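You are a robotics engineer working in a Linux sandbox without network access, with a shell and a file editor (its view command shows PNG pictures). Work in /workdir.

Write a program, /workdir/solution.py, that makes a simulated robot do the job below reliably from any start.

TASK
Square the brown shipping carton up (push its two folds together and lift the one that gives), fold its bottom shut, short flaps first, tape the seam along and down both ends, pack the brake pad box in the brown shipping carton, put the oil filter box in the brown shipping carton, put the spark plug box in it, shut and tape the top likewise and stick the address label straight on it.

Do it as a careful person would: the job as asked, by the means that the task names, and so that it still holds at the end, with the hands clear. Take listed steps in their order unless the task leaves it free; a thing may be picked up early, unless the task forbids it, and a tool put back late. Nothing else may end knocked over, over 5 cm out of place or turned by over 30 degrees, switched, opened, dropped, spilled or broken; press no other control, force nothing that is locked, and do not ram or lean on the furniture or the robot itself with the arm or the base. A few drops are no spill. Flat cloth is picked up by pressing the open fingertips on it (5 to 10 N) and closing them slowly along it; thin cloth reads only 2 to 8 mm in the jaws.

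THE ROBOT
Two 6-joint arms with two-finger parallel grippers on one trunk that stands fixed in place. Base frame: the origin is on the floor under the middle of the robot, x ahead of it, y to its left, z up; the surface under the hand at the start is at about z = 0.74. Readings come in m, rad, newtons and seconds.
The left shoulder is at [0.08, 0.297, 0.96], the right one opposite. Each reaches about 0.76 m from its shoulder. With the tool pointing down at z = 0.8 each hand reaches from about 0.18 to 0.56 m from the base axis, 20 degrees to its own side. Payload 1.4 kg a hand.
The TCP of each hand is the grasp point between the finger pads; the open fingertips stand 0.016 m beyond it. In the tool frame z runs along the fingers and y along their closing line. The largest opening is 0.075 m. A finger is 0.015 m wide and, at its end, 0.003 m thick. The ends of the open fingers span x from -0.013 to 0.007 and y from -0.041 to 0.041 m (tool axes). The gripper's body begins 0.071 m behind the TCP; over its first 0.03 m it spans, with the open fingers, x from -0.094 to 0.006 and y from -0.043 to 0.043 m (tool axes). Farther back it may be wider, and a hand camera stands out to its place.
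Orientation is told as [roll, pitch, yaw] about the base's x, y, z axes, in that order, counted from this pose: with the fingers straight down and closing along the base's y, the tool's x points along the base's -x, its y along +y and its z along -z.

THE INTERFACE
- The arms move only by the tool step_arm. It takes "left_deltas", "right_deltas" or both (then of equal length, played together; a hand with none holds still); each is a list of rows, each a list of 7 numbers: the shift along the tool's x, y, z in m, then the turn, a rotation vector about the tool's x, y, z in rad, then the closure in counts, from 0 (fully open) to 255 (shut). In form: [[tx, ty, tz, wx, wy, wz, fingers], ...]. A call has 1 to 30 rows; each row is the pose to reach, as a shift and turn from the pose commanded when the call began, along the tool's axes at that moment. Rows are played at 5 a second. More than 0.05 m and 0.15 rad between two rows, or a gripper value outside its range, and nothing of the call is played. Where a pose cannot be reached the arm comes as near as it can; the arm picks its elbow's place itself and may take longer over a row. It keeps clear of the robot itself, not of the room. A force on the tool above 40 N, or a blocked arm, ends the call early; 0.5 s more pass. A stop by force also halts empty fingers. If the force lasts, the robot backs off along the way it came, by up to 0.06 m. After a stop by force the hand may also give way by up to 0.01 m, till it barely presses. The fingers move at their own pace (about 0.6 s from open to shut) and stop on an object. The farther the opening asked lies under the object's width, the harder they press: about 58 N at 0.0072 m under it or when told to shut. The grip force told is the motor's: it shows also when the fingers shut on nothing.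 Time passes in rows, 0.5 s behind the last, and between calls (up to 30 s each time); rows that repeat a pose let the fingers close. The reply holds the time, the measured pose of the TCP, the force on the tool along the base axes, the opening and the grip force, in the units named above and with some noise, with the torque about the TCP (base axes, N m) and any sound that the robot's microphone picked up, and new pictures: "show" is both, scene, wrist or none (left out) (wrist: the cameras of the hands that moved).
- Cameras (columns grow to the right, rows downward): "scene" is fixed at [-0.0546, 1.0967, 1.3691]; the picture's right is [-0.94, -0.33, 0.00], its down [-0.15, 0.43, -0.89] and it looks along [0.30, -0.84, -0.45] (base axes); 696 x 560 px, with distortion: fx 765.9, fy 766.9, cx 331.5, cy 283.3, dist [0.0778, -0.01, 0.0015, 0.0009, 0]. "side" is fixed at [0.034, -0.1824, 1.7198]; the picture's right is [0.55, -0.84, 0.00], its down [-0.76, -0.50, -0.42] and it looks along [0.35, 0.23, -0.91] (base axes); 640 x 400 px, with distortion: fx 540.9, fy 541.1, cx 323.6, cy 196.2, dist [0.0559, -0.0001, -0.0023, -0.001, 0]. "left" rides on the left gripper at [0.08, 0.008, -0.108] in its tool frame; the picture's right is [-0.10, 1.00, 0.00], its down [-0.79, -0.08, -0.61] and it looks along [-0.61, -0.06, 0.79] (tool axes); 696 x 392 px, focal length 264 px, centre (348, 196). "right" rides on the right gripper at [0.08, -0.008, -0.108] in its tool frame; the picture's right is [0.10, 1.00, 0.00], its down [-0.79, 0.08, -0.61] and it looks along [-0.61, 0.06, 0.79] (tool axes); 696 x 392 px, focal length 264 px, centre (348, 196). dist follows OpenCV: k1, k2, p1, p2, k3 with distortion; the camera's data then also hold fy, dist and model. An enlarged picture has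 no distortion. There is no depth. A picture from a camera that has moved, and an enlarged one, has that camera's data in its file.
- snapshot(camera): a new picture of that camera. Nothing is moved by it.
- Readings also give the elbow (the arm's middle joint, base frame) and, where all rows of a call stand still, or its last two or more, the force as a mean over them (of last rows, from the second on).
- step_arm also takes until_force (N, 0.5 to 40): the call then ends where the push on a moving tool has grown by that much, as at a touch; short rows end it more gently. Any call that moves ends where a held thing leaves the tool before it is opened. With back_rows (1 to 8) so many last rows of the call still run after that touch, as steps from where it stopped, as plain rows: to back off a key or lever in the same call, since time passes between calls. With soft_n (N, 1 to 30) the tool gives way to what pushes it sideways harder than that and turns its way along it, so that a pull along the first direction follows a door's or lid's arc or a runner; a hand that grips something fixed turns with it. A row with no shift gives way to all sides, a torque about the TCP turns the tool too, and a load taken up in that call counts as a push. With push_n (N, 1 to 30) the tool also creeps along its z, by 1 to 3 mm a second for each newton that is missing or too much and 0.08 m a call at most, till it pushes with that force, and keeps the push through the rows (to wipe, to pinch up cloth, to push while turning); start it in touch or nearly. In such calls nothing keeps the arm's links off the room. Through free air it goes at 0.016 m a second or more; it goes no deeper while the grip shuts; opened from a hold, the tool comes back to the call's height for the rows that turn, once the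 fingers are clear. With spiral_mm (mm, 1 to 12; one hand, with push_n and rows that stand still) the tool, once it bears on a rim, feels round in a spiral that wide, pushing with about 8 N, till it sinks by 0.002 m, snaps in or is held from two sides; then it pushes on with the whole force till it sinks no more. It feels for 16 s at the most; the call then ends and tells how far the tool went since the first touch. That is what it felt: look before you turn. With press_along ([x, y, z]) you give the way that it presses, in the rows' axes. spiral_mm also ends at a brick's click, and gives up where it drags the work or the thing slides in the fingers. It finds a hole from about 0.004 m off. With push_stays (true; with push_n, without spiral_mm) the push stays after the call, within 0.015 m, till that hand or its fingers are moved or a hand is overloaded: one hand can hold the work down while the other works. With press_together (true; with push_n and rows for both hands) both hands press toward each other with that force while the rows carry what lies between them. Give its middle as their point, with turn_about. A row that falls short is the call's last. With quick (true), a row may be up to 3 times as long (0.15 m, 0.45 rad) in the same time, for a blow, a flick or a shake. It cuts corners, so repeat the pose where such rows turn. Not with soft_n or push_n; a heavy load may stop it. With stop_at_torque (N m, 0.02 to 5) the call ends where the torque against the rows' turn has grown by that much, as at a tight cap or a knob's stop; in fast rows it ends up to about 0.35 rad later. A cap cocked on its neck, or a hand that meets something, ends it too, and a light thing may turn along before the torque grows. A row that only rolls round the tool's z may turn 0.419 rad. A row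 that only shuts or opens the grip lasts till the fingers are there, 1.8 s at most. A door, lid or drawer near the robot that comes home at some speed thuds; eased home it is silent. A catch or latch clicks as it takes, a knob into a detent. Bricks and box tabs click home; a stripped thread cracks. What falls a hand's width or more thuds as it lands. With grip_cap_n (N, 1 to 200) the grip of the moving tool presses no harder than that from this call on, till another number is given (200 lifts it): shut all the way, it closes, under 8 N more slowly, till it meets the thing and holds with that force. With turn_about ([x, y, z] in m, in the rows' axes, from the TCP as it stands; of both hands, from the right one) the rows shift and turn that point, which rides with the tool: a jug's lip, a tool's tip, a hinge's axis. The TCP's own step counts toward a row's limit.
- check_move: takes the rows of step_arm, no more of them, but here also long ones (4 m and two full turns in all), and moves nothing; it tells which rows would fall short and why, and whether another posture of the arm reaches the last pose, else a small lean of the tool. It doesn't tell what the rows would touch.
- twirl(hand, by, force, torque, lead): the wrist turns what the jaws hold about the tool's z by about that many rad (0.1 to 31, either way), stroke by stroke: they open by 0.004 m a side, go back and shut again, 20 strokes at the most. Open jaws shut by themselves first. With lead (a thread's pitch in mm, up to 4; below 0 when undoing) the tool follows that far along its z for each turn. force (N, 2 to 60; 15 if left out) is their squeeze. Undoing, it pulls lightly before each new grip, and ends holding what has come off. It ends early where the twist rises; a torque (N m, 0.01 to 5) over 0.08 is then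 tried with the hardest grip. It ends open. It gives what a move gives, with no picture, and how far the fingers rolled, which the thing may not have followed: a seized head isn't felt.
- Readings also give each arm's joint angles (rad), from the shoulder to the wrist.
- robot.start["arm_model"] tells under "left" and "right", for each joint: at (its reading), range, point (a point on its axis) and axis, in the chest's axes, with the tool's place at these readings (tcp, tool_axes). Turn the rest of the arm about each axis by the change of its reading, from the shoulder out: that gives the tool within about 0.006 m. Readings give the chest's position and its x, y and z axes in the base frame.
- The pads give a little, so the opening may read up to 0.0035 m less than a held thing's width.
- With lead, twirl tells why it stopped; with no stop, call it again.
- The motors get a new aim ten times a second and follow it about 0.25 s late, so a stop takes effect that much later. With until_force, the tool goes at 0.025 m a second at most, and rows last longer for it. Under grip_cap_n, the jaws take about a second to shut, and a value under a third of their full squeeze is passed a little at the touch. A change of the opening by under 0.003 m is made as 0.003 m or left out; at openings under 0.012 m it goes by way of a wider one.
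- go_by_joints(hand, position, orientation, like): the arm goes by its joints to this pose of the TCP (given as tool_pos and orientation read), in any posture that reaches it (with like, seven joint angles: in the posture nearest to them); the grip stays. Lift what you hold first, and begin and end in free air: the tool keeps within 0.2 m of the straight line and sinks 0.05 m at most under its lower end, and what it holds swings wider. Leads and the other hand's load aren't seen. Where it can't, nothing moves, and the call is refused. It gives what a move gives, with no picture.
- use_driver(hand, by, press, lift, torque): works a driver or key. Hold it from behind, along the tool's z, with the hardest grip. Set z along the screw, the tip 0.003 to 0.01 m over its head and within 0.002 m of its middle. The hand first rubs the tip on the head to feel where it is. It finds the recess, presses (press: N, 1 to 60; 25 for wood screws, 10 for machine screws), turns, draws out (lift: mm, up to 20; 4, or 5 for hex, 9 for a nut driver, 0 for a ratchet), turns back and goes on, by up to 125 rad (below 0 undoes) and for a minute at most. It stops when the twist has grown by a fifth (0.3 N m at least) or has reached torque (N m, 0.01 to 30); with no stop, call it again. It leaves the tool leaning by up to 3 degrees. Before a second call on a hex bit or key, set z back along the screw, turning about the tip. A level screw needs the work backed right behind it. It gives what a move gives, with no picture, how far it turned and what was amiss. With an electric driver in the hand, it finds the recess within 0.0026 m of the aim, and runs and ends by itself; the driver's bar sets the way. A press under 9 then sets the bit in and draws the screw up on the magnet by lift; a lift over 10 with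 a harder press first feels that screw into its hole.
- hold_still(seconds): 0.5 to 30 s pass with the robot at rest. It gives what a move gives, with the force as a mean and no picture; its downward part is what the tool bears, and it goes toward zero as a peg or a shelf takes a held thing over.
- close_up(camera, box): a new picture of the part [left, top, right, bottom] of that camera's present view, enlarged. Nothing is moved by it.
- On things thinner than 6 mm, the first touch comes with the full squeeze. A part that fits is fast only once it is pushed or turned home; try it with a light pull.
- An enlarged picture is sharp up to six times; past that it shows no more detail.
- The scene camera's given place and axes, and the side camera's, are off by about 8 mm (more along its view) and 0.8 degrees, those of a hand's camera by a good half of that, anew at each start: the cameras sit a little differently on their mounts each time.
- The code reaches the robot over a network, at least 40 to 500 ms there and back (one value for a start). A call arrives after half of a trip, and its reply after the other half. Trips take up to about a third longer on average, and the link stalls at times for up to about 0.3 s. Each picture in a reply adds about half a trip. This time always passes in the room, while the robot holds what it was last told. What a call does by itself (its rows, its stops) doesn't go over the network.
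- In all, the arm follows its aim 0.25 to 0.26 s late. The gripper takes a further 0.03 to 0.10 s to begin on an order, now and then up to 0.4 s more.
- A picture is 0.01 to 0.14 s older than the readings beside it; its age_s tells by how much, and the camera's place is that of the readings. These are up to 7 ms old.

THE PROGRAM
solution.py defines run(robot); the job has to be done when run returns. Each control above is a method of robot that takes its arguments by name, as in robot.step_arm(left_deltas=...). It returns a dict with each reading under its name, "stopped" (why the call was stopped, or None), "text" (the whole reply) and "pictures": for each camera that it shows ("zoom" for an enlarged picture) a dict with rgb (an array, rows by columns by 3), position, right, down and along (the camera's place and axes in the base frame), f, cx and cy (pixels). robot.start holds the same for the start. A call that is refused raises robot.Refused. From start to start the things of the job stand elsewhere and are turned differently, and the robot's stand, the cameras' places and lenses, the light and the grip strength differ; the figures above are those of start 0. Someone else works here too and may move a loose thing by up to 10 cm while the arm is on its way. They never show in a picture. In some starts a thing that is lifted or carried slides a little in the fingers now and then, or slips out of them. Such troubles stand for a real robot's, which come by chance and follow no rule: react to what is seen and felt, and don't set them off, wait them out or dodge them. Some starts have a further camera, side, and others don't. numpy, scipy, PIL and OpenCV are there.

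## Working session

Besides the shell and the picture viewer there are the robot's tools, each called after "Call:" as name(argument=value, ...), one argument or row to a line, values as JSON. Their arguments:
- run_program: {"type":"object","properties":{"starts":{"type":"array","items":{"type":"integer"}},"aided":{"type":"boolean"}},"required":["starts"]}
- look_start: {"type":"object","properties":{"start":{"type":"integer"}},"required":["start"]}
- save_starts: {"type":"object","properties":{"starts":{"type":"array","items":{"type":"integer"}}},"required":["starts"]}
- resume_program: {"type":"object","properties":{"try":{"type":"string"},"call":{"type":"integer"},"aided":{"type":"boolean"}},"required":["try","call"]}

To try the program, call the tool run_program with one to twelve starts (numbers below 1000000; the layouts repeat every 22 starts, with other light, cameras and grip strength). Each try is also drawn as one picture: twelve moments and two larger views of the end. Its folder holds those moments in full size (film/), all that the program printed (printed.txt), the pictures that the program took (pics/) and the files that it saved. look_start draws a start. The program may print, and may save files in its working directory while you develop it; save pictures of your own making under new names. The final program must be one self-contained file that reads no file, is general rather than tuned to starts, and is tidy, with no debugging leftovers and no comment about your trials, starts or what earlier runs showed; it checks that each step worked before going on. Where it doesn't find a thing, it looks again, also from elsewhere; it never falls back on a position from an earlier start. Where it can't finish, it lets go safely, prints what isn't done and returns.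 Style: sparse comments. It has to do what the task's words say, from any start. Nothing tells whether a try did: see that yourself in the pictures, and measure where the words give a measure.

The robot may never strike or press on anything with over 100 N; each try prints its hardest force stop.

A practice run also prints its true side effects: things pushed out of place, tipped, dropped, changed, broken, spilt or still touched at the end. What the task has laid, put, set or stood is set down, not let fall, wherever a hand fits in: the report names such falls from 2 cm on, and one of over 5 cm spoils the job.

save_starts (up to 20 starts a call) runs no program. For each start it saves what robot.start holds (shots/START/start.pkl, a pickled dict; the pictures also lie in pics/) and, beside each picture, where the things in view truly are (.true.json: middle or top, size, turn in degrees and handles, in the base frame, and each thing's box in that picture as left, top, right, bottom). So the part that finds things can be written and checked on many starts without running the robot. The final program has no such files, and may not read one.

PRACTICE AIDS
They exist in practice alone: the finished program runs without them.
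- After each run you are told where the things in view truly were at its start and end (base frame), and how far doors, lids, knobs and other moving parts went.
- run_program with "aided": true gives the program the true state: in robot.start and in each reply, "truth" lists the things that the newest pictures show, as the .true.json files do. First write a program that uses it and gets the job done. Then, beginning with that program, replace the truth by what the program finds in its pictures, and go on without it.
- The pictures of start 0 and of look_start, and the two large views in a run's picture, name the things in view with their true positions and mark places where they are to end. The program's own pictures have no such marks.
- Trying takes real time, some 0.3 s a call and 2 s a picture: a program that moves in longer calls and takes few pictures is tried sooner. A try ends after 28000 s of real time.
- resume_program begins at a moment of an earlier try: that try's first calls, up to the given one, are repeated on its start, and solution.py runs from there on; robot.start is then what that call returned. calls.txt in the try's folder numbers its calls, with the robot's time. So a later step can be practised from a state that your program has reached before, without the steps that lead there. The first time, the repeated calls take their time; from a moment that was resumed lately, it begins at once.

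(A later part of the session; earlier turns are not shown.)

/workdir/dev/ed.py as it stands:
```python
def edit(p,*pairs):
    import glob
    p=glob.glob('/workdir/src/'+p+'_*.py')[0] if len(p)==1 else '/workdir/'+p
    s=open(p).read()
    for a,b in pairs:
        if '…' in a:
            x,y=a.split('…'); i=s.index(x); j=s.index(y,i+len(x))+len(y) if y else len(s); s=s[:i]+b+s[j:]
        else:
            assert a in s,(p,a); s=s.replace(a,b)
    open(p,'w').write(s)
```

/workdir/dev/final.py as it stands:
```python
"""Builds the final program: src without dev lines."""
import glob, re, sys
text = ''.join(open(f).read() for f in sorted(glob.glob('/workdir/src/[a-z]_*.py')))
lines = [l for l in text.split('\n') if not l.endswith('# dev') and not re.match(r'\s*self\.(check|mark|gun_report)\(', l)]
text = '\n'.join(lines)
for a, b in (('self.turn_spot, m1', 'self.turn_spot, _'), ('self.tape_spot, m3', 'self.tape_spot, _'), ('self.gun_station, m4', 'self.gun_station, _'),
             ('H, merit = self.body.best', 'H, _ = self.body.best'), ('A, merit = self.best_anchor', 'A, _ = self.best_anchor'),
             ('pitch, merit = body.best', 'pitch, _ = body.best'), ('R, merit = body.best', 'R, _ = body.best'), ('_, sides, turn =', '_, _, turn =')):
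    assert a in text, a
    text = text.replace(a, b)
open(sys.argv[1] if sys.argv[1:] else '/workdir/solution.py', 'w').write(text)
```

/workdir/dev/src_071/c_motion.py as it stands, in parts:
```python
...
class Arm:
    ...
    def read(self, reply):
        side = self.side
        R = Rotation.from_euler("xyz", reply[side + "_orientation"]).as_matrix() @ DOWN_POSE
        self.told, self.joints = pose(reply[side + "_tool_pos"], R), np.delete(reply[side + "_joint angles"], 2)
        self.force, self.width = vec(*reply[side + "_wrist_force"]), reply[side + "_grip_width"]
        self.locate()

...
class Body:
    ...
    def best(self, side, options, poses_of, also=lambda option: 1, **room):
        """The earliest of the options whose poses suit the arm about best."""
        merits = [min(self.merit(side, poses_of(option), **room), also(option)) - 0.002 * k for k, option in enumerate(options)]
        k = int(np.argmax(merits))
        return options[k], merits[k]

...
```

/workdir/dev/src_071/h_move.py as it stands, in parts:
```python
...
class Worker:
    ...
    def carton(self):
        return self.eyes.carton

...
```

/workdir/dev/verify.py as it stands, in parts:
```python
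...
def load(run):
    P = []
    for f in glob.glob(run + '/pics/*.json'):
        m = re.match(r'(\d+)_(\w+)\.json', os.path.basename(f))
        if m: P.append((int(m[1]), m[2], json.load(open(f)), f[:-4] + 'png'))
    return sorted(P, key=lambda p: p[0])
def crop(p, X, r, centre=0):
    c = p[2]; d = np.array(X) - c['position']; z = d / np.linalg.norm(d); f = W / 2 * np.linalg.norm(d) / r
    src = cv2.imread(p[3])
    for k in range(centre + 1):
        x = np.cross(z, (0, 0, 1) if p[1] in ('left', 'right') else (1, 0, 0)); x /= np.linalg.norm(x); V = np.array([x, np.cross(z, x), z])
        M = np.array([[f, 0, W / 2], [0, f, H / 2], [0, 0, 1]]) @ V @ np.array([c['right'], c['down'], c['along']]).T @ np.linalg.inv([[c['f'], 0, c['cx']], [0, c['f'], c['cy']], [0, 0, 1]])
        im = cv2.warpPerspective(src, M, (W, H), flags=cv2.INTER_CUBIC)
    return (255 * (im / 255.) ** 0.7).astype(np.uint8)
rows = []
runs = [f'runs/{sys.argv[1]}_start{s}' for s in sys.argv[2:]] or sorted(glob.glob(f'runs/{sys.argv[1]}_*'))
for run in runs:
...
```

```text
truly, parts that move: brown shipping carton back bottom flap turns from 90 (shut) to 0 (open) degrees: 0 at the start, 0 to 90.3 on the way, 90 at the end; brown shipping carton right bottom flap turns from 90 (shut) to 0 (open) degrees: -0 at the start, -0 to 149.4 on the way, 89.7 at the end; brown shipping carton left bottom flap turns from 90 (shut) to 0 (open) degrees: 0 at the start, 0 to 150 on the way, 89.7 at the end; brown shipping carton back wall turns from 90 (shut) to 0 (open) degrees: 178 at the start, 45 to 178 on the way, 92.6 at the end; brown shipping carton front bottom flap turns from 90 (shut) to 0 (open) degrees: 0 at the start, 0 to 90.3 on the way, 90 at the end; brown shipping carton left wall turns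 from 90 (shut) to 0 (open) degrees: 2 at the start, 2 to 135 on the way, 87.4 at the end; brown shipping carton back top flap turns from 90 (shut) to 0 (open) degrees: 0 at the start, -0.2 to 90.3 on the way, 90.3 at the end; brown shipping carton front top flap turns from 90 (shut) to 0 (open) degrees: 0 at the start, -9.4 to 90.3 on the way, 90.2 at the end
The carton is packed, taped and labelled.

start 2233: the program ran to its end; ended at 1390 s after 931 calls; force stops 0; side effects: none; picture: runs/072_start2233/film.png
truly, at the start (base frame, m): brown shipping carton middle [0.522, -0.08, 0.742], turned -90.0 degrees; brake pad box middle [0.494, 0.118, 0.754], turned -90.0 degrees; brown shipping carton inside top [0.478, -0.08, 0.818], turned -90.0 degrees; oil filter box middle [0.705, 0.173, 0.761], turned -176.0 degrees; spark plug box middle [0.573, 0.159, 0.752], turned -102.0 degrees; address label middle [0.638, -0.426, 0.815], turned -94.0 degrees; brown shipping carton front bottom flap middle [0.434, -0.08, 0.742], turned to 0.0 degrees (shut 90.0, open 0.0); brown shipping carton left bottom flap middle [0.438, -0.05, 0.748], turned to 0.0 degrees (shut 90.0, open 0.0); brown shipping carton back bottom flap middle [0.432, -0.23, 0.751], turned to 0.0 degrees (shut 90.0, open 0.0); brown shipping carton right bottom flap middle [0.436, -0.26, 0.744], turned to -0.0 degrees (shut 90.0, open 0.0); brown shipping carton left wall middle [0.523, -0.05, 0.748], turned to 2.0 degrees (shut 90.0, open 0.0); brown shipping carton back wall middle [0.521, -0.23, 0.751], turned to 178.0 degrees (shut 90.0, open 0.0); brown shipping carton right wall middle [0.521, -0.261, 0.744], turned to 2.0 degrees (shut 90.0, open 0.0); brown shipping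 carton left top flap middle [0.608, -0.051, 0.748], turned to 0.0 degrees (shut 90.0, open 0.0); brown shipping carton front top flap middle [0.611, -0.081, 0.742], turned to 0.0 degrees (shut 90.0, open 0.0); brown shipping carton back top flap middle [0.61, -0.231, 0.751], turned to 0.0 degrees (shut 90.0, open 0.0)
truly, at the end (base frame, m): brown shipping carton middle [0.508, 0.041, 0.792], turned -92.0 degrees; address label middle [0.406, 0.044, 0.845], turned -2.0 degrees; brown shipping carton left wall middle [0.434, 0.147, 0.792], turned to 87.5 degrees (shut 90.0, open 0.0); brown shipping carton left top flap middle [0.434, 0.109, 0.839], turned to 90.0 degrees (shut 90.0, open 0.0); brown shipping carton back top flap middle [0.392, 0.038, 0.843], turned to 90.3 degrees (shut 90.0, open 0.0); brown shipping carton back wall middle [0.354, 0.039, 0.792], turned to 92.5 degrees (shut 90.0, open 0.0); brown shipping carton front top flap middle [0.469, 0.042, 0.843], turned to 90.2 degrees (shut 90.0, open 0.0); brown shipping carton right wall middle [0.427, -0.067, 0.792], turned to 87.5 degrees (shut 90.0, open 0.0); brown shipping carton back bottom flap middle [0.392, 0.038, 0.742], turned to 90.0 degrees (shut 90.0, open 0.0); brown shipping carton right top flap middle [0.427, -0.029, 0.839], turned to 90.0 degrees (shut 90.0, open 0.0); label feeder middle [0.664, -0.428, 0.777], turned -94.0 degrees; brown shipping carton front bottom flap middle [0.469, 0.042, 0.742], turned to 90.0 degrees (shut 90.0, open 0.0); red tape gun middle [0.616, -0.588, 0.769], turned 8.0 degrees
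truly, parts that move: brown shipping carton front bottom flap turns from 90 (shut) to 0 (open) degrees: 0 at the start, -1 to 90.4 on the way, 90 at the end; brown shipping carton left bottom flap turns from 90 (shut) to 0 (open) degrees: 0 at the start, 0 to 157.7 on the way, 89.7 at the end; brown shipping carton back bottom flap turns from 90 (shut) to 0 (open) degrees: 0 at the start, -0.5 to 90.3 on the way, 90 at the end; brown shipping carton right bottom flap turns from 90 (shut) to 0 (open) degrees: -0 at the start, -0 to 150.4 on the way, 89.7 at the end; brown shipping carton left wall turns from 90 (shut) to 0 (open) degrees: 2 at the start, 2 to 135 on the way, 87.5 at the end; brown shipping carton back wall turns from 90 (shut) to 0 (open) degrees: 178 at the start, 45 to 178 on the way, 92.5 at the end; brown shipping carton right wall turns from 90 (shut) to 0 (open) degrees: 2 at the start, 2 to 135 on the way, 87.5 at the end; brown shipping carton left top flap turns from 90 (shut) to 0 (open) degrees: 0 at the start, -48 to 146.2 on the way, 90 at the end
trying to bring the goods to hand: stopped in row 3 (left hand): the held thing left the tool; the commanded pose is now the measured one
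the oil filter box has moved
the oil filter box has moved
the spark plug box has moved
the spark plug box has moved
the oil filter box has moved
The carton is packed, taped and labelled.

start 2234: the program ran to its end; ended at 1236 s after 827 calls; force stops 0; side effects: none; picture: runs/072_start2234/film.png
truly, at the start (base frame, m): brown shipping carton middle [0.43, 0.042, 0.742], turned -68.0 degrees; brake pad box middle [0.472, 0.236, 0.754], turned 151.0 degrees; brown shipping carton inside top [0.389, 0.025, 0.818], turned -68.0 degrees; oil filter box middle [0.657, 0.139, 0.761], turned 173.0 degrees; spark plug box middle [0.465, 0.368, 0.752], turned 124.0 degrees; address label middle [0.567, -0.323, 0.815], turned -106.0 degrees; brown shipping carton front bottom flap middle [0.348, 0.008, 0.742], turned to 0.0 degrees (shut 90.0, open 0.0); brown shipping carton left bottom flap middle [0.34, 0.038, 0.748], turned to 0.0 degrees (shut 90.0, open 0.0); brown shipping carton back bottom flap middle [0.405, -0.13, 0.751], turned to 0.0 degrees (shut 90.0, open 0.0); brown shipping carton left wall middle [0.419, 0.07, 0.748], turned to 2.0 degrees (shut 90.0, open 0.0); brown shipping carton left top flap middle [0.497, 0.102, 0.748], turned to 0.0 degrees (shut 90.0, open 0.0); brown shipping carton back wall middle [0.487, -0.097, 0.751], turned to 178.0 degrees (shut 90.0, open 0.0); brown shipping carton front top flap middle [0.512, 0.076, 0.742], turned to 0.0 degrees (shut 90.0, open 0.0); brown shipping carton back top flap middle [0.569, -0.063, 0.751], turned to 0.0 degrees (shut 90.0, open 0.0)
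truly, at the end (base frame, m): brown shipping carton middle [0.467, 0.021, 0.792], turned -93.0 degrees; address label middle [0.363, 0.025, 0.845], turned -2.0 degrees; brown shipping carton left wall middle [0.395, 0.128, 0.792], turned to 87.4 degrees (shut 90.0, open 0.0); brown shipping carton left top flap middle [0.395, 0.089, 0.839], turned to 90.0 degrees (shut 90.0, open 0.0); red tape gun middle [0.492, -0.499, 0.769], turned -12.0 degrees; label feeder middle [0.592, -0.33, 0.777], turned -106.0 degrees; brown shipping carton back top flap middle [0.352, 0.019, 0.843], turned to 90.3 degrees (shut 90.0, open 0.0); brown shipping carton right wall middle [0.386, -0.086, 0.792], turned to 87.4 degrees (shut 90.0, open 0.0); brown shipping carton front top flap middle [0.429, 0.022, 0.843], turned to 90.2 degrees (shut 90.0, open 0.0); brown shipping carton right top flap middle [0.386, -0.048, 0.839], turned to 90.0 degrees (shut 90.0, open 0.0); brown shipping carton back wall middle [0.314, 0.021, 0.792], turned to 92.6 degrees (shut 90.0, open 0.0)
truly, parts that move: brown shipping carton front bottom flap turns from 90 (shut) to 0 (open) degrees: 0 at the start, 0 to 90.3 on the way, 90 at the end; brown shipping carton left bottom flap turns from 90 (shut) to 0 (open) degrees: 0 at the start, 0 to 154 on the way, 89.7 at the end; brown shipping carton back bottom flap turns from 90 (shut) to 0 (open) degrees: 0 at the start, 0 to 90.4 on the way, 90 at the end; brown shipping carton left wall turns from 90 (shut) to 0 (open) degrees: 2 at the start, 2 to 135 on the way, 87.4 at the end; brown shipping carton left top flap turns from 90 (shut) to 0 (open) degrees: 0 at the start, -54.7 to 146.3 on the way, 90 at the end; brown shipping carton back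 wall turns from 90 (shut) to 0 (open) degrees: 178 at the start, 45 to 178 on the way, 92.6 at the end; brown shipping carton front top flap turns from 90 (shut) to 0 (open) degrees: 0 at the start, -8.3 to 90.3 on the way, 90.2 at the end; brown shipping carton back top flap turns from 90 (shut) to 0 (open) degrees: 0 at the start, -1.3 to 90.3 on the way, 90.3 at the end
The carton is packed, taped and labelled.

start 2235: the program ran to its end; ended at 1118 s after 846 calls; force stops 0; side effects: none; picture: runs/072_start2235/film.png
truly, at the start (base frame, m): brown shipping carton middle [0.36, -0.004, 0.742], turned -79.0 degrees; brake pad box middle [0.609, 0.14, 0.754], turned 154.0 degrees; brown shipping carton inside top [0.316, -0.013, 0.818], turned -79.0 degrees; oil filter box middle [0.461, 0.182, 0.761], turned 164.0 degrees; spark plug box middle [0.383, 0.281, 0.752], turned 52.0 degrees; address label middle [0.421, -0.406, 0.815], turned -84.0 degrees; brown shipping carton back bottom flap middle [0.3, -0.168, 0.751], turned to 0.0 degrees (shut 90.0, open 0.0); brown shipping carton back wall middle [0.387, -0.152, 0.751], turned to 178.0 degrees (shut 90.0, open 0.0); brown shipping carton right bottom flap middle [0.31, -0.197, 0.744], turned to -0.0 degrees (shut 90.0, open 0.0); brown shipping carton left wall middle [0.354, 0.025, 0.748], turned to 2.0 degrees (shut 90.0, open 0.0); brown shipping carton left top flap middle [0.437, 0.041, 0.748], turned to 0.0 degrees (shut 90.0, open 0.0); brown shipping carton right wall middle [0.393, -0.181, 0.744], turned to 2.0 degrees (shut 90.0, open 0.0); brown shipping carton front bottom flap middle [0.272, -0.021, 0.742], turned to 0.0 degrees (shut 90.0, open 0.0);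 brown shipping carton left bottom flap middle [0.271, 0.009, 0.748], turned to 0.0 degrees (shut 90.0, open 0.0); brown shipping carton front top flap middle [0.447, 0.012, 0.742], turned to 0.0 degrees (shut 90.0, open 0.0); brown shipping carton back top flap middle [0.475, -0.135, 0.751], turned to 0.0 degrees (shut 90.0, open 0.0)
truly, at the end (base frame, m): brown shipping carton middle [0.469, 0.017, 0.792], turned -92.0 degrees; address label middle [0.362, 0.022, 0.845], turned -2.0 degrees; label feeder middle [0.446, -0.403, 0.777], turned -84.0 degrees; brown shipping carton left wall middle [0.396, 0.125, 0.792], turned to 87.7 degrees (shut 90.0, open 0.0); brown shipping carton left top flap middle [0.396, 0.086, 0.839], turned to 90.0 degrees (shut 90.0, open 0.0); red tape gun middle [0.482, -0.576, 0.769], turned 0.0 degrees; brown shipping carton back top flap middle [0.353, 0.017, 0.843], turned to 90.3 degrees (shut 90.0, open 0.0); brown shipping carton right wall middle [0.387, -0.089, 0.792], turned to 87.7 degrees (shut 90.0, open 0.0); brown shipping carton right top flap middle [0.387, -0.051, 0.839], turned to 90.0 degrees (shut 90.0, open 0.0); brown shipping carton front top flap middle [0.43, 0.019, 0.843], turned to 90.2 degrees (shut 90.0, open 0.0); brown shipping carton back wall middle [0.315, 0.018, 0.792], turned to 92.3 degrees (shut 90.0, open 0.0); brown shipping carton back bottom flap middle [0.353, 0.017, 0.742], turned to 90.0 degrees (shut 90.0, open 0.0)
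truly, parts that move: brown shipping carton back bottom flap turns from 90 (shut) to 0 (open) degrees: 0 at the start, 0 to 90.3 on the way, 90 at the end; brown shipping carton back wall turns from 90 (shut) to 0 (open) degrees: 178 at the start, 45 to 178 on the way, 92.3 at the end; brown shipping carton right bottom flap turns from 90 (shut) to 0 (open) degrees: -0 at the start, -0 to 149.9 on the way, 89.7 at the end; brown shipping carton left wall turns from 90 (shut) to 0 (open) degrees: 2 at the start, 2 to 135 on the way, 87.7 at the end; brown shipping carton left top flap turns from 90 (shut) to 0 (open) degrees: 0 at the start, -42.5 to 146.2 on the way, 90 at the end; brown shipping carton right wall turns from 90 (shut) to 0 (open) degrees: 2 at the start, 2 to 135 on the way, 87.7 at the end; brown shipping carton front bottom flap turns from 90 (shut) to 0 (open) degrees: 0 at the start, 0 to 90.3 on the way, 90 at the end; brown shipping carton left bottom flap turns from 90 (shut) to 0 (open) degrees: 0 at the start, 0 to 152.2 on the way, 89.7 at the end
The carton is packed, taped and labelled.
```

```bash
cd /workdir; timeout 550 python3 dev/verify.py 072; sed -n '/^class Worker/,/def straddle/p' src/h_move.py; sed -n '/def pick/,/def set_down/p' src/k_pack.py; python3 - <<'EOF'
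import cv2, numpy as np
im=np.vstack([cv2.imread('/tmp/v0.png'),cv2.imread('/tmp/v1.png')]); cv2.imwrite('/tmp/v.png',cv2.resize(im,None,fx=0.76,fy=0.76,interpolation=cv2.INTER_AREA))
EOF
```

```text
2224 [397, 757] 868; 2225 [434, 794] 905; 2226 [393, 747] 850; 2227 [414, 789] 914; 2228 [542, 909] 1012; 2229 [398, 760] 869; 2230 [405, 819] 924; 2231 [390, 749] 857; 2232 [421, 794] 905; 2233 [482, 851] 961; 2234 [385, 747] 856; 2235 [411, 776] 878; class Worker:
    def __init__(self, body, eyes):
        self.body, self.eyes = body, eyes

    @property
    def carton(self):
        return self.eyes.carton

    def approach(self, name, left=None, right=None, grip=None):
        """Takes the hands to where their work on a thing begins, and makes sure that it is still there."""
        body, before = self.body, self.eyes.pose(name)
        body.go(left, right, grip)
        aims = [arm.aim for arm in body.arm.values()]
        self.eyes.look(name)
        if not near(before, self.eyes.pose(name), 0.008, 0.1):
            raise Moved(f"the {name} has moved")
        if any(aim is not arm.aim for aim, arm in zip(aims, body.arm.values())):
            body.go(left, right)

    def straddle(self, side, name, T):
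    def pick(self, side, name, H, skew=0.0):
        """Takes a box; with a skew, the closing jaws turn it by that much."""
        body, arm, size = self.body, self.body.arm[side], GOODS[name]
        opening, reach, askew = min(OPEN, size[1] + 0.03), (size[0] - size[1]) / 2, pose(R=rz(skew)) @ H
        self.approach(name, **{side: shifted(self.eyes.pose(name) @ askew, 0.06 * UP)}, grip={side: opening})
        for other in self.beside(name):
            self.eyes.find(other)
            self.eyes.note()
        T = self.eyes.pose(name) @ askew
        if self.ease(side, name, T) < 0:
            raise Moved(f"the {name} cannot be taken as planned")
        self.straddle(side, name, shifted(T, 0.002 * UP))
        if np.abs(body.grip(side, SHUT, 12) - size[1:]).min() > 0.008:
            body.grip(side, opening)
            raise Failed(f"the jaws missed the {name}")
        self.eyes.take(name)
        self.H, arm.load = H, name
        arm.carried = np.array([(*apply(inv(H), (x, 0, size[2] / 2)), size[1] * 0.6) for x in (-reach, 0, reach)])
        body.move(**{side: shifted(T, 0.05 * UP)})

    def set_down(self, side, name, T):
```

View /tmp/v.png

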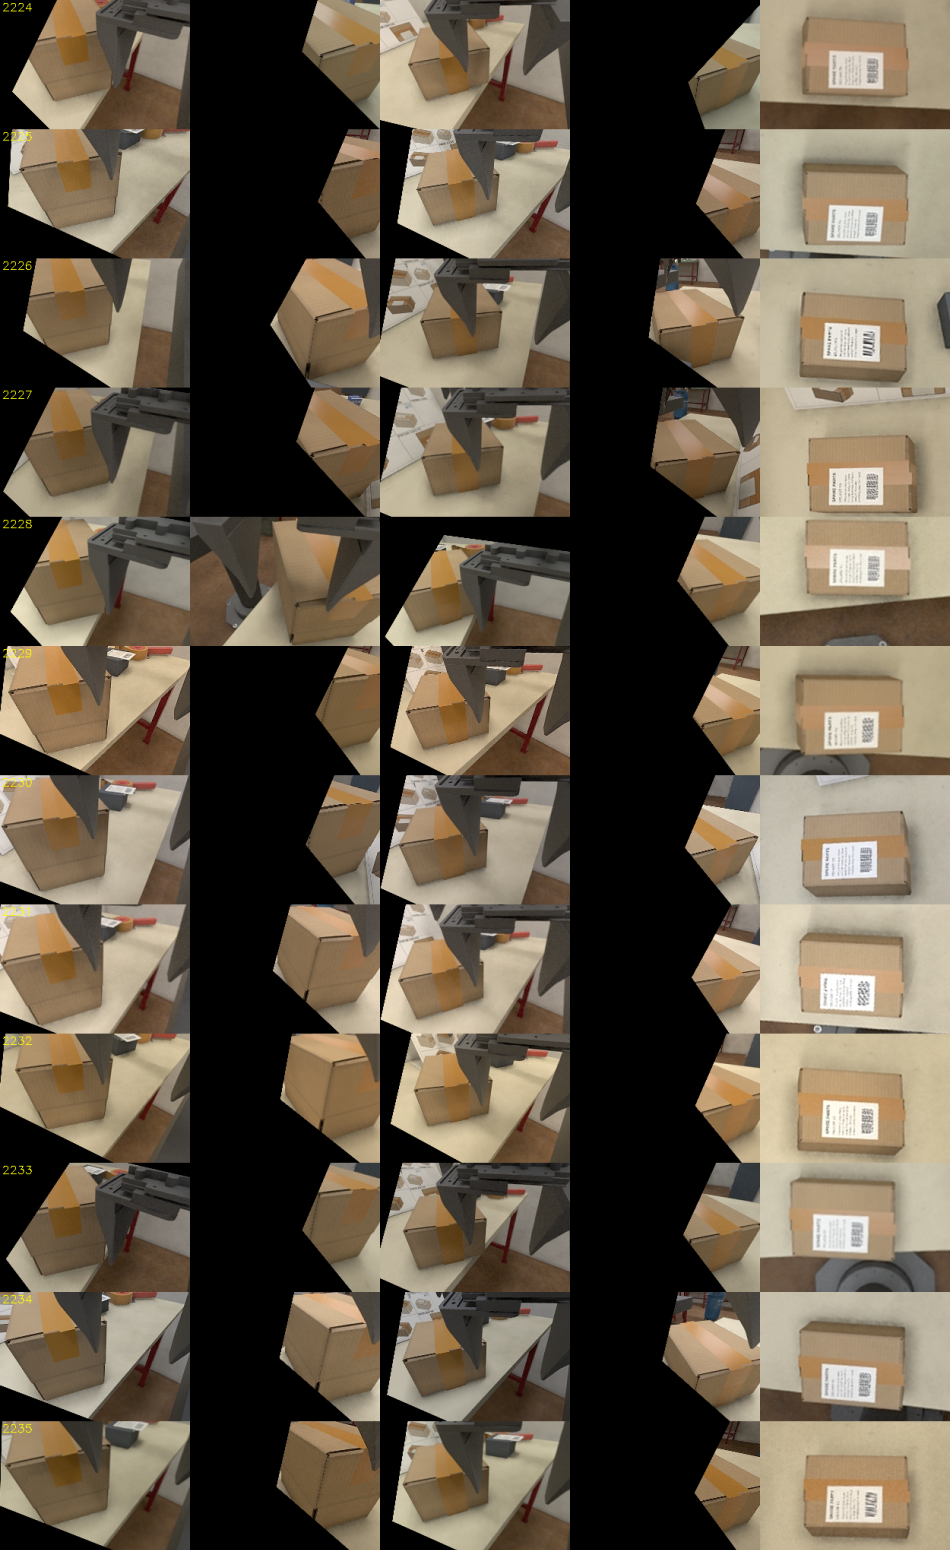

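```bash
cd /workdir && cat > dev/packed.py <<'EOF'
"""python3 dev/packed.py RUN -> /tmp/p.png: per try, the picture that shows most of all three boxes in the open carton."""
import sys
src=open('dev/verify.py').read().split('rows = []')[0]; exec(src)
tiles=[]
for run in sorted(glob.glob(f'runs/{sys.argv[1]}_*')):
    P=load(run); n=P[-1][0]; best=(-1,None)
    for p in P:
        if p[1] in('side','left') and 0.52*n<p[0]<0.8*n:
            im=crop(p,(0.41,0.02,0.76),0.17); h,s,v=cv2.cvtColor(im,cv2.COLOR_BGR2HSV).transpose(2,0,1).astype(int)
            c=[(((h<5)|(h>172))&(s>110)).sum(),((h>100)&(h<125)&(s>80)).sum(),((h>20)&(h<30)&(s>150)).sum()]
            if min(c)>best[0]: best=(min(c),im,p[0])
    im=best[1].copy(); cv2.putText(im,f'{run[-4:]} #{best[2]}',(2,14),0,0.5,(0,255,255),1); tiles.append(im)
cv2.imwrite('/tmp/p.png',np.vstack([np.hstack(tiles[k:k+4]) for k in range(0,12,4)]))
EOF
timeout 500 python3 dev/packed.py 072
```

```text
(no output)
```

View /tmp/p.png

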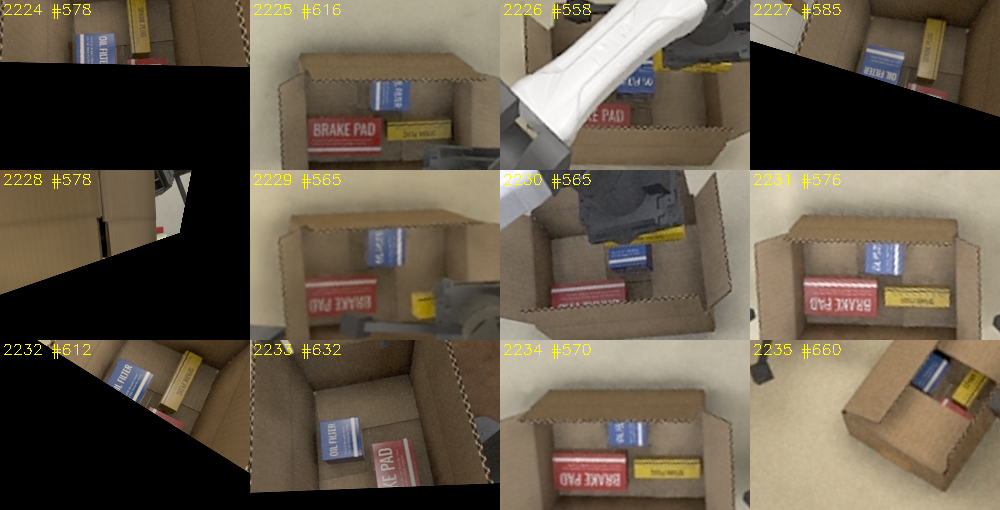

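```bash
cd /workdir && cat > /tmp/x.py <<'EOF'
import sys
exec(open('dev/verify.py').read().split('rows = []')[0])
rows=[]
for s,a in ((2226,560),(2228,715),(2229,567),(2230,567),(2233,660)):
    P=[p for p in load(f'runs/072_start{s}') if p[0]>a]
    T=[cv2.resize(cv2.imread(p[3]),(W,H),interpolation=cv2.INTER_AREA) for p in P if p[1]=='left'][:2]+[crop(p,(0.43,0.02,0.76),0.22) for p in [p for p in P if p[1]=='side'][:3]]
    r=np.hstack(T); cv2.putText(r,str(s),(2,14),0,0.5,(0,255,255),1); rows.append(r)
cv2.imwrite('/tmp/p.png',np.vstack(rows))
EOF
python3 - < /tmp/x.py
```

```text
(no output)
```

View /tmp/p.png

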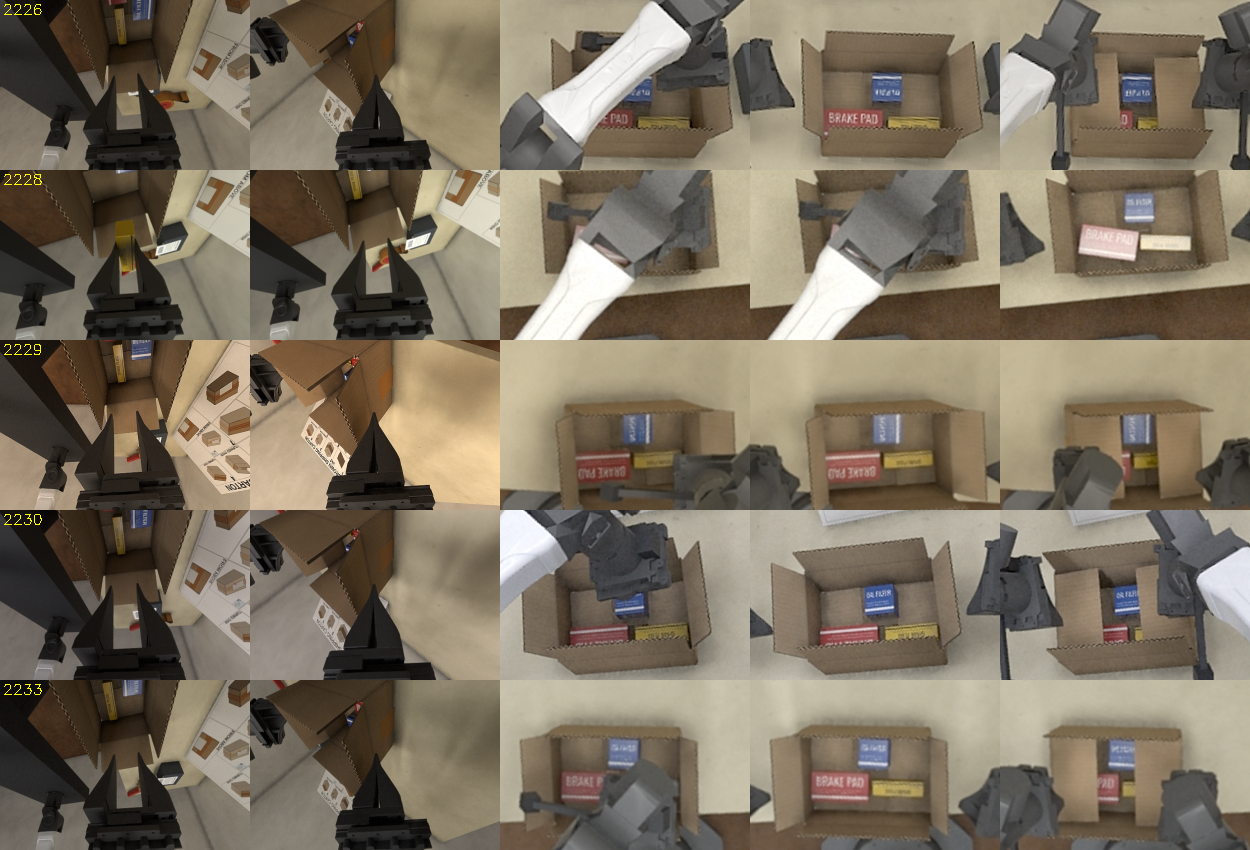

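```bash
cd /workdir/dev && cat > /tmp/x.py <<'EOF'
from ed import edit
edit('y',('moves > 5','moves > 12'))
EOF
python3 - < /tmp/x.py; cd ..; python3 dev/final.py; python3 -c "import solution"; python3 dev/lint.py; diff dev/solution_072.py solution.py; cp solution.py dev/solution_073.py
```

```text
max line 166 []
2261c2261
<             if failures >= tries or moves > 5:
---
>             if failures >= tries or moves > 12:
```

Call:
run_program(
  starts=[2236,2237,2238,2239,2240,2241,2242,2243,2244,2245],
)

```text
start 2236: the program ran to its end; ended at 1493 s after 878 calls; force stops 0; side effects: none; picture: runs/073_start2236/film.png
truly, at the start (base frame, m): brown shipping carton middle [0.303, -0.039, 0.742], turned -87.0 degrees; brake pad box middle [0.304, 0.163, 0.754], turned 123.0 degrees; brown shipping carton inside top [0.259, -0.041, 0.818], turned -87.0 degrees; oil filter box middle [0.45, 0.183, 0.761], turned -128.0 degrees; spark plug box middle [0.322, 0.319, 0.752], turned -81.0 degrees; address label middle [0.386, -0.36, 0.815], turned -107.0 degrees; brown shipping carton back wall middle [0.311, -0.188, 0.751], turned to 178.0 degrees (shut 90.0, open 0.0); brown shipping carton right wall middle [0.312, -0.219, 0.744], turned to 2.0 degrees (shut 90.0, open 0.0); brown shipping carton back bottom flap middle [0.222, -0.193, 0.751], turned to 0.0 degrees (shut 90.0, open 0.0); brown shipping carton back top flap middle [0.4, -0.184, 0.751], turned to 0.0 degrees (shut 90.0, open 0.0); brown shipping carton right bottom flap middle [0.228, -0.223, 0.744], turned to -0.0 degrees (shut 90.0, open 0.0); brown shipping carton left wall middle [0.302, -0.009, 0.748], turned to 2.0 degrees (shut 90.0, open 0.0); brown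 shipping carton front bottom flap middle [0.215, -0.043, 0.742], turned to 0.0 degrees (shut 90.0, open 0.0); brown shipping carton front top flap middle [0.392, -0.034, 0.742], turned to 0.0 degrees (shut 90.0, open 0.0); brown shipping carton left bottom flap middle [0.217, -0.013, 0.748], turned to 0.0 degrees (shut 90.0, open 0.0); brown shipping carton left top flap middle [0.387, -0.004, 0.748], turned to 0.0 degrees (shut 90.0, open 0.0)
truly, at the end (base frame, m): brown shipping carton middle [0.466, 0.018, 0.792], turned -93.0 degrees; address label middle [0.362, 0.02, 0.845], turned -1.0 degrees; label feeder middle [0.411, -0.368, 0.777], turned -107.0 degrees; red tape gun middle [0.417, -0.542, 0.769], turned -6.0 degrees; brown shipping carton left wall middle [0.393, 0.125, 0.792], turned to 87.4 degrees (shut 90.0, open 0.0); brown shipping carton left top flap middle [0.393, 0.087, 0.839], turned to 90.0 degrees (shut 90.0, open 0.0); brown shipping carton back top flap middle [0.35, 0.017, 0.843], turned to 90.3 degrees (shut 90.0, open 0.0); brown shipping carton right wall middle [0.384, -0.089, 0.792], turned to 87.4 degrees (shut 90.0, open 0.0); brown shipping carton right top flap middle [0.384, -0.051, 0.839], turned to 90.0 degrees (shut 90.0, open 0.0); brown shipping carton front top flap middle [0.427, 0.02, 0.843], turned to 90.2 degrees (shut 90.0, open 0.0); brown shipping carton back wall middle [0.312, 0.018, 0.792], turned to 92.6 degrees (shut 90.0, open 0.0); leaflet middle [0.658, -0.208, 0.873], turned -95.0 degrees
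truly, parts that move: brown shipping carton back wall turns from 90 (shut) to 0 (open) degrees: 178 at the start, 45 to 178 on the way, 92.6 at the end; brown shipping carton right wall turns from 90 (shut) to 0 (open) degrees: 2 at the start, 2 to 135 on the way, 87.4 at the end; brown shipping carton back bottom flap turns from 90 (shut) to 0 (open) degrees: 0 at the start, 0 to 90.3 on the way, 90 at the end; brown shipping carton back top flap turns from 90 (shut) to 0 (open) degrees: 0 at the start, -0.1 to 90.3 on the way, 90.3 at the end; brown shipping carton right bottom flap turns from 90 (shut) to 0 (open) degrees: -0 at the start, -0 to 152.1 on the way, 89.7 at the end; brown shipping carton left wall turns from 90 (shut) to 0 (open) degrees: 2 at the start, 2 to 135 on the way, 87.4 at the end; brown shipping carton front bottom flap turns from 90 (shut) to 0 (open) degrees: 0 at the start, 0 to 90.4 on the way, 90 at the end; brown shipping carton front top flap turns from 90 (shut) to 0 (open) degrees: 0 at the start, -7.6 to 90.3 on the way, 90.2 at the end
the brake pad box has moved
The carton is packed, taped and labelled.

start 2237: the program ran to its end; ended at 1141 s after 840 calls; force stops 0; side effects: none; picture: runs/073_start2237/film.png
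truly, at the start (base frame, m): brown shipping carton middle [0.42, 0.007, 0.742], turned -93.0 degrees; brake pad box middle [0.613, 0.117, 0.754], turned -101.0 degrees; brown shipping carton inside top [0.375, 0.009, 0.818], turned -93.0 degrees; oil filter box middle [0.398, 0.328, 0.761], turned 10.0 degrees; spark plug box middle [0.332, 0.176, 0.752], turned -48.0 degrees; address label middle [0.497, -0.352, 0.815], turned -93.0 degrees; brown shipping carton back bottom flap middle [0.324, -0.138, 0.751], turned to 0.0 degrees (shut 90.0, open 0.0); brown shipping carton left bottom flap middle [0.337, 0.041, 0.748], turned to 0.0 degrees (shut 90.0, open 0.0); brown shipping carton front bottom flap middle [0.331, 0.011, 0.742], turned to 0.0 degrees (shut 90.0, open 0.0); brown shipping carton right bottom flap middle [0.326, -0.169, 0.744], turned to -0.0 degrees (shut 90.0, open 0.0); brown shipping carton left wall middle [0.421, 0.037, 0.748], turned to 2.0 degrees (shut 90.0, open 0.0); brown shipping carton back wall middle [0.412, -0.143, 0.751], turned to 178.0 degrees (shut 90.0, open 0.0); brown shipping carton right wall middle [0.411, -0.173, 0.744], turned to 2.0 degrees (shut 90.0, open 0.0); brown shipping carton left top flap middle [0.506, 0.033, 0.748], turned to 0.0 degrees (shut 90.0, open 0.0); brown shipping carton back top flap middle [0.501, -0.147, 0.751], turned to 0.0 degrees (shut 90.0, open 0.0); brown shipping carton front top flap middle [0.509, 0.003, 0.742], turned to 0.0 degrees (shut 90.0, open 0.0)
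truly, at the end (base frame, m): brown shipping carton middle [0.466, 0.022, 0.792], turned -92.0 degrees; address label middle [0.363, 0.024, 0.845], turned -1.0 degrees; red tape gun middle [0.43, -0.474, 0.769], turned -3.0 degrees; label feeder middle [0.523, -0.354, 0.777], turned -93.0 degrees; brown shipping carton left wall middle [0.392, 0.127, 0.792], turned to 87.6 degrees (shut 90.0, open 0.0); brown shipping carton left top flap middle [0.393, 0.089, 0.839], turned to 90.0 degrees (shut 90.0, open 0.0); brown shipping carton back top flap middle [0.351, 0.019, 0.843], turned to 90.3 degrees (shut 90.0, open 0.0); brown shipping carton right wall middle [0.387, -0.086, 0.792], turned to 87.6 degrees (shut 90.0, open 0.0); brown shipping carton front top flap middle [0.428, 0.023, 0.843], turned to 90.2 degrees (shut 90.0, open 0.0); brown shipping carton back wall middle [0.313, 0.02, 0.792], turned to 92.4 degrees (shut 90.0, open 0.0); brown shipping carton right top flap middle [0.386, -0.048, 0.839], turned to 90.0 degrees (shut 90.0, open 0.0); brown shipping carton back bottom flap middle [0.351, 0.019, 0.742], turned to 90.0 degrees (shut 90.0, open 0.0)
truly, parts that move: brown shipping carton back bottom flap turns from 90 (shut) to 0 (open) degrees: 0 at the start, 0 to 90.3 on the way, 90 at the end; brown shipping carton left bottom flap turns from 90 (shut) to 0 (open) degrees: 0 at the start, 0 to 153.1 on the way, 89.7 at the end; brown shipping carton front bottom flap turns from 90 (shut) to 0 (open) degrees: 0 at the start, 0 to 90.3 on the way, 90 at the end; brown shipping carton right bottom flap turns from 90 (shut) to 0 (open) degrees: -0 at the start, -0 to 147.2 on the way, 89.7 at the end; brown shipping carton left wall turns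 from 90 (shut) to 0 (open) degrees: 2 at the start, 2 to 135 on the way, 87.6 at the end; brown shipping carton back wall turns from 90 (shut) to 0 (open) degrees: 178 at the start, 45 to 178 on the way, 92.4 at the end; brown shipping carton right wall turns from 90 (shut) to 0 (open) degrees: 2 at the start, 2 to 135 on the way, 87.6 at the end; brown shipping carton left top flap turns from 90 (shut) to 0 (open) degrees: 0 at the start, -47.6 to 146.2 on the way, 90 at the end
The carton is packed, taped and labelled.

start 2238: the program ran to its end; ended at 1133 s after 869 calls; force stops 0; side effects: none; picture: runs/073_start2238/film.png
truly, at the start (base frame, m): brown shipping carton middle [0.418, 0.034, 0.742], turned -76.0 degrees; brake pad box middle [0.39, 0.229, 0.754], turned 144.0 degrees; brown shipping carton inside top [0.375, 0.023, 0.818], turned -76.0 degrees; oil filter box middle [0.636, -0.092, 0.761], turned 138.0 degrees; spark plug box middle [0.594, 0.152, 0.752], turned -113.0 degrees; address label middle [0.505, -0.283, 0.815], turned -91.0 degrees; brown shipping carton back bottom flap middle [0.369, -0.133, 0.751], turned to 0.0 degrees (shut 90.0, open 0.0); brown shipping carton left bottom flap middle [0.328, 0.043, 0.748], turned to 0.0 degrees (shut 90.0, open 0.0); brown shipping carton left wall middle [0.41, 0.063, 0.748], turned to 2.0 degrees (shut 90.0, open 0.0); brown shipping carton front bottom flap middle [0.332, 0.012, 0.742], turned to 0.0 degrees (shut 90.0, open 0.0); brown shipping carton back wall middle [0.455, -0.111, 0.751], turned to 178.0 degrees (shut 90.0, open 0.0); brown shipping carton left top flap middle [0.493, 0.084, 0.748], turned to 0.0 degrees (shut 90.0, open 0.0);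 brown shipping carton front top flap middle [0.504, 0.056, 0.742], turned to 0.0 degrees (shut 90.0, open 0.0); brown shipping carton back top flap middle [0.541, -0.089, 0.751], turned to 0.0 degrees (shut 90.0, open 0.0); label feeder middle [0.531, -0.283, 0.777], turned -91.0 degrees
truly, at the end (base frame, m): brown shipping carton middle [0.487, 0.02, 0.792], turned -91.0 degrees; address label middle [0.386, 0.021, 0.845], turned 0.0 degrees; brown shipping carton left wall middle [0.412, 0.125, 0.792], turned to 87.7 degrees (shut 90.0, open 0.0); brown shipping carton left top flap middle [0.413, 0.087, 0.839], turned to 90.0 degrees (shut 90.0, open 0.0); label feeder middle [0.531, -0.283, 0.777], turned -91.0 degrees; brown shipping carton back top flap middle [0.372, 0.016, 0.843], turned to 90.3 degrees (shut 90.0, open 0.0); red tape gun middle [0.571, -0.477, 0.769], turned -16.0 degrees; brown shipping carton right wall middle [0.408, -0.089, 0.792], turned to 87.7 degrees (shut 90.0, open 0.0); brown shipping carton right top flap middle [0.408, -0.051, 0.839], turned to 90.0 degrees (shut 90.0, open 0.0); brown shipping carton back wall middle [0.333, 0.016, 0.792], turned to 92.3 degrees (shut 90.0, open 0.0); brown shipping carton front top flap middle [0.449, 0.02, 0.843], turned to 90.2 degrees (shut 90.0, open 0.0)
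truly, parts that move: brown shipping carton back bottom flap turns from 90 (shut) to 0 (open) degrees: 0 at the start, 0 to 90.3 on the way, 90 at the end; brown shipping carton left bottom flap turns from 90 (shut) to 0 (open) degrees: 0 at the start, 0 to 150.7 on the way, 89.7 at the end; brown shipping carton left wall turns from 90 (shut) to 0 (open) degrees: 2 at the start, 2 to 135 on the way, 87.7 at the end; brown shipping carton front bottom flap turns from 90 (shut) to 0 (open) degrees: 0 at the start, 0 to 90.3 on the way, 90 at the end; brown shipping carton back wall turns from 90 (shut) to 0 (open) degrees: 178 at the start, 45 to 178 on the way, 92.3 at the end; brown shipping carton left top flap turns from 90 (shut) to 0 (open) degrees: 0 at the start, -46.8 to 146.2 on the way, 90 at the end; brown shipping carton front top flap turns from 90 (shut) to 0 (open) degrees: 0 at the start, -9 to 90.3 on the way, 90.2 at the end; brown shipping carton back top flap turns from 90 (shut) to 0 (open) degrees: 0 at the start, -0.3 to 90.3 on the way, 90.3 at the end
the oil filter box cannot be taken as planned
The carton is packed, taped and labelled.

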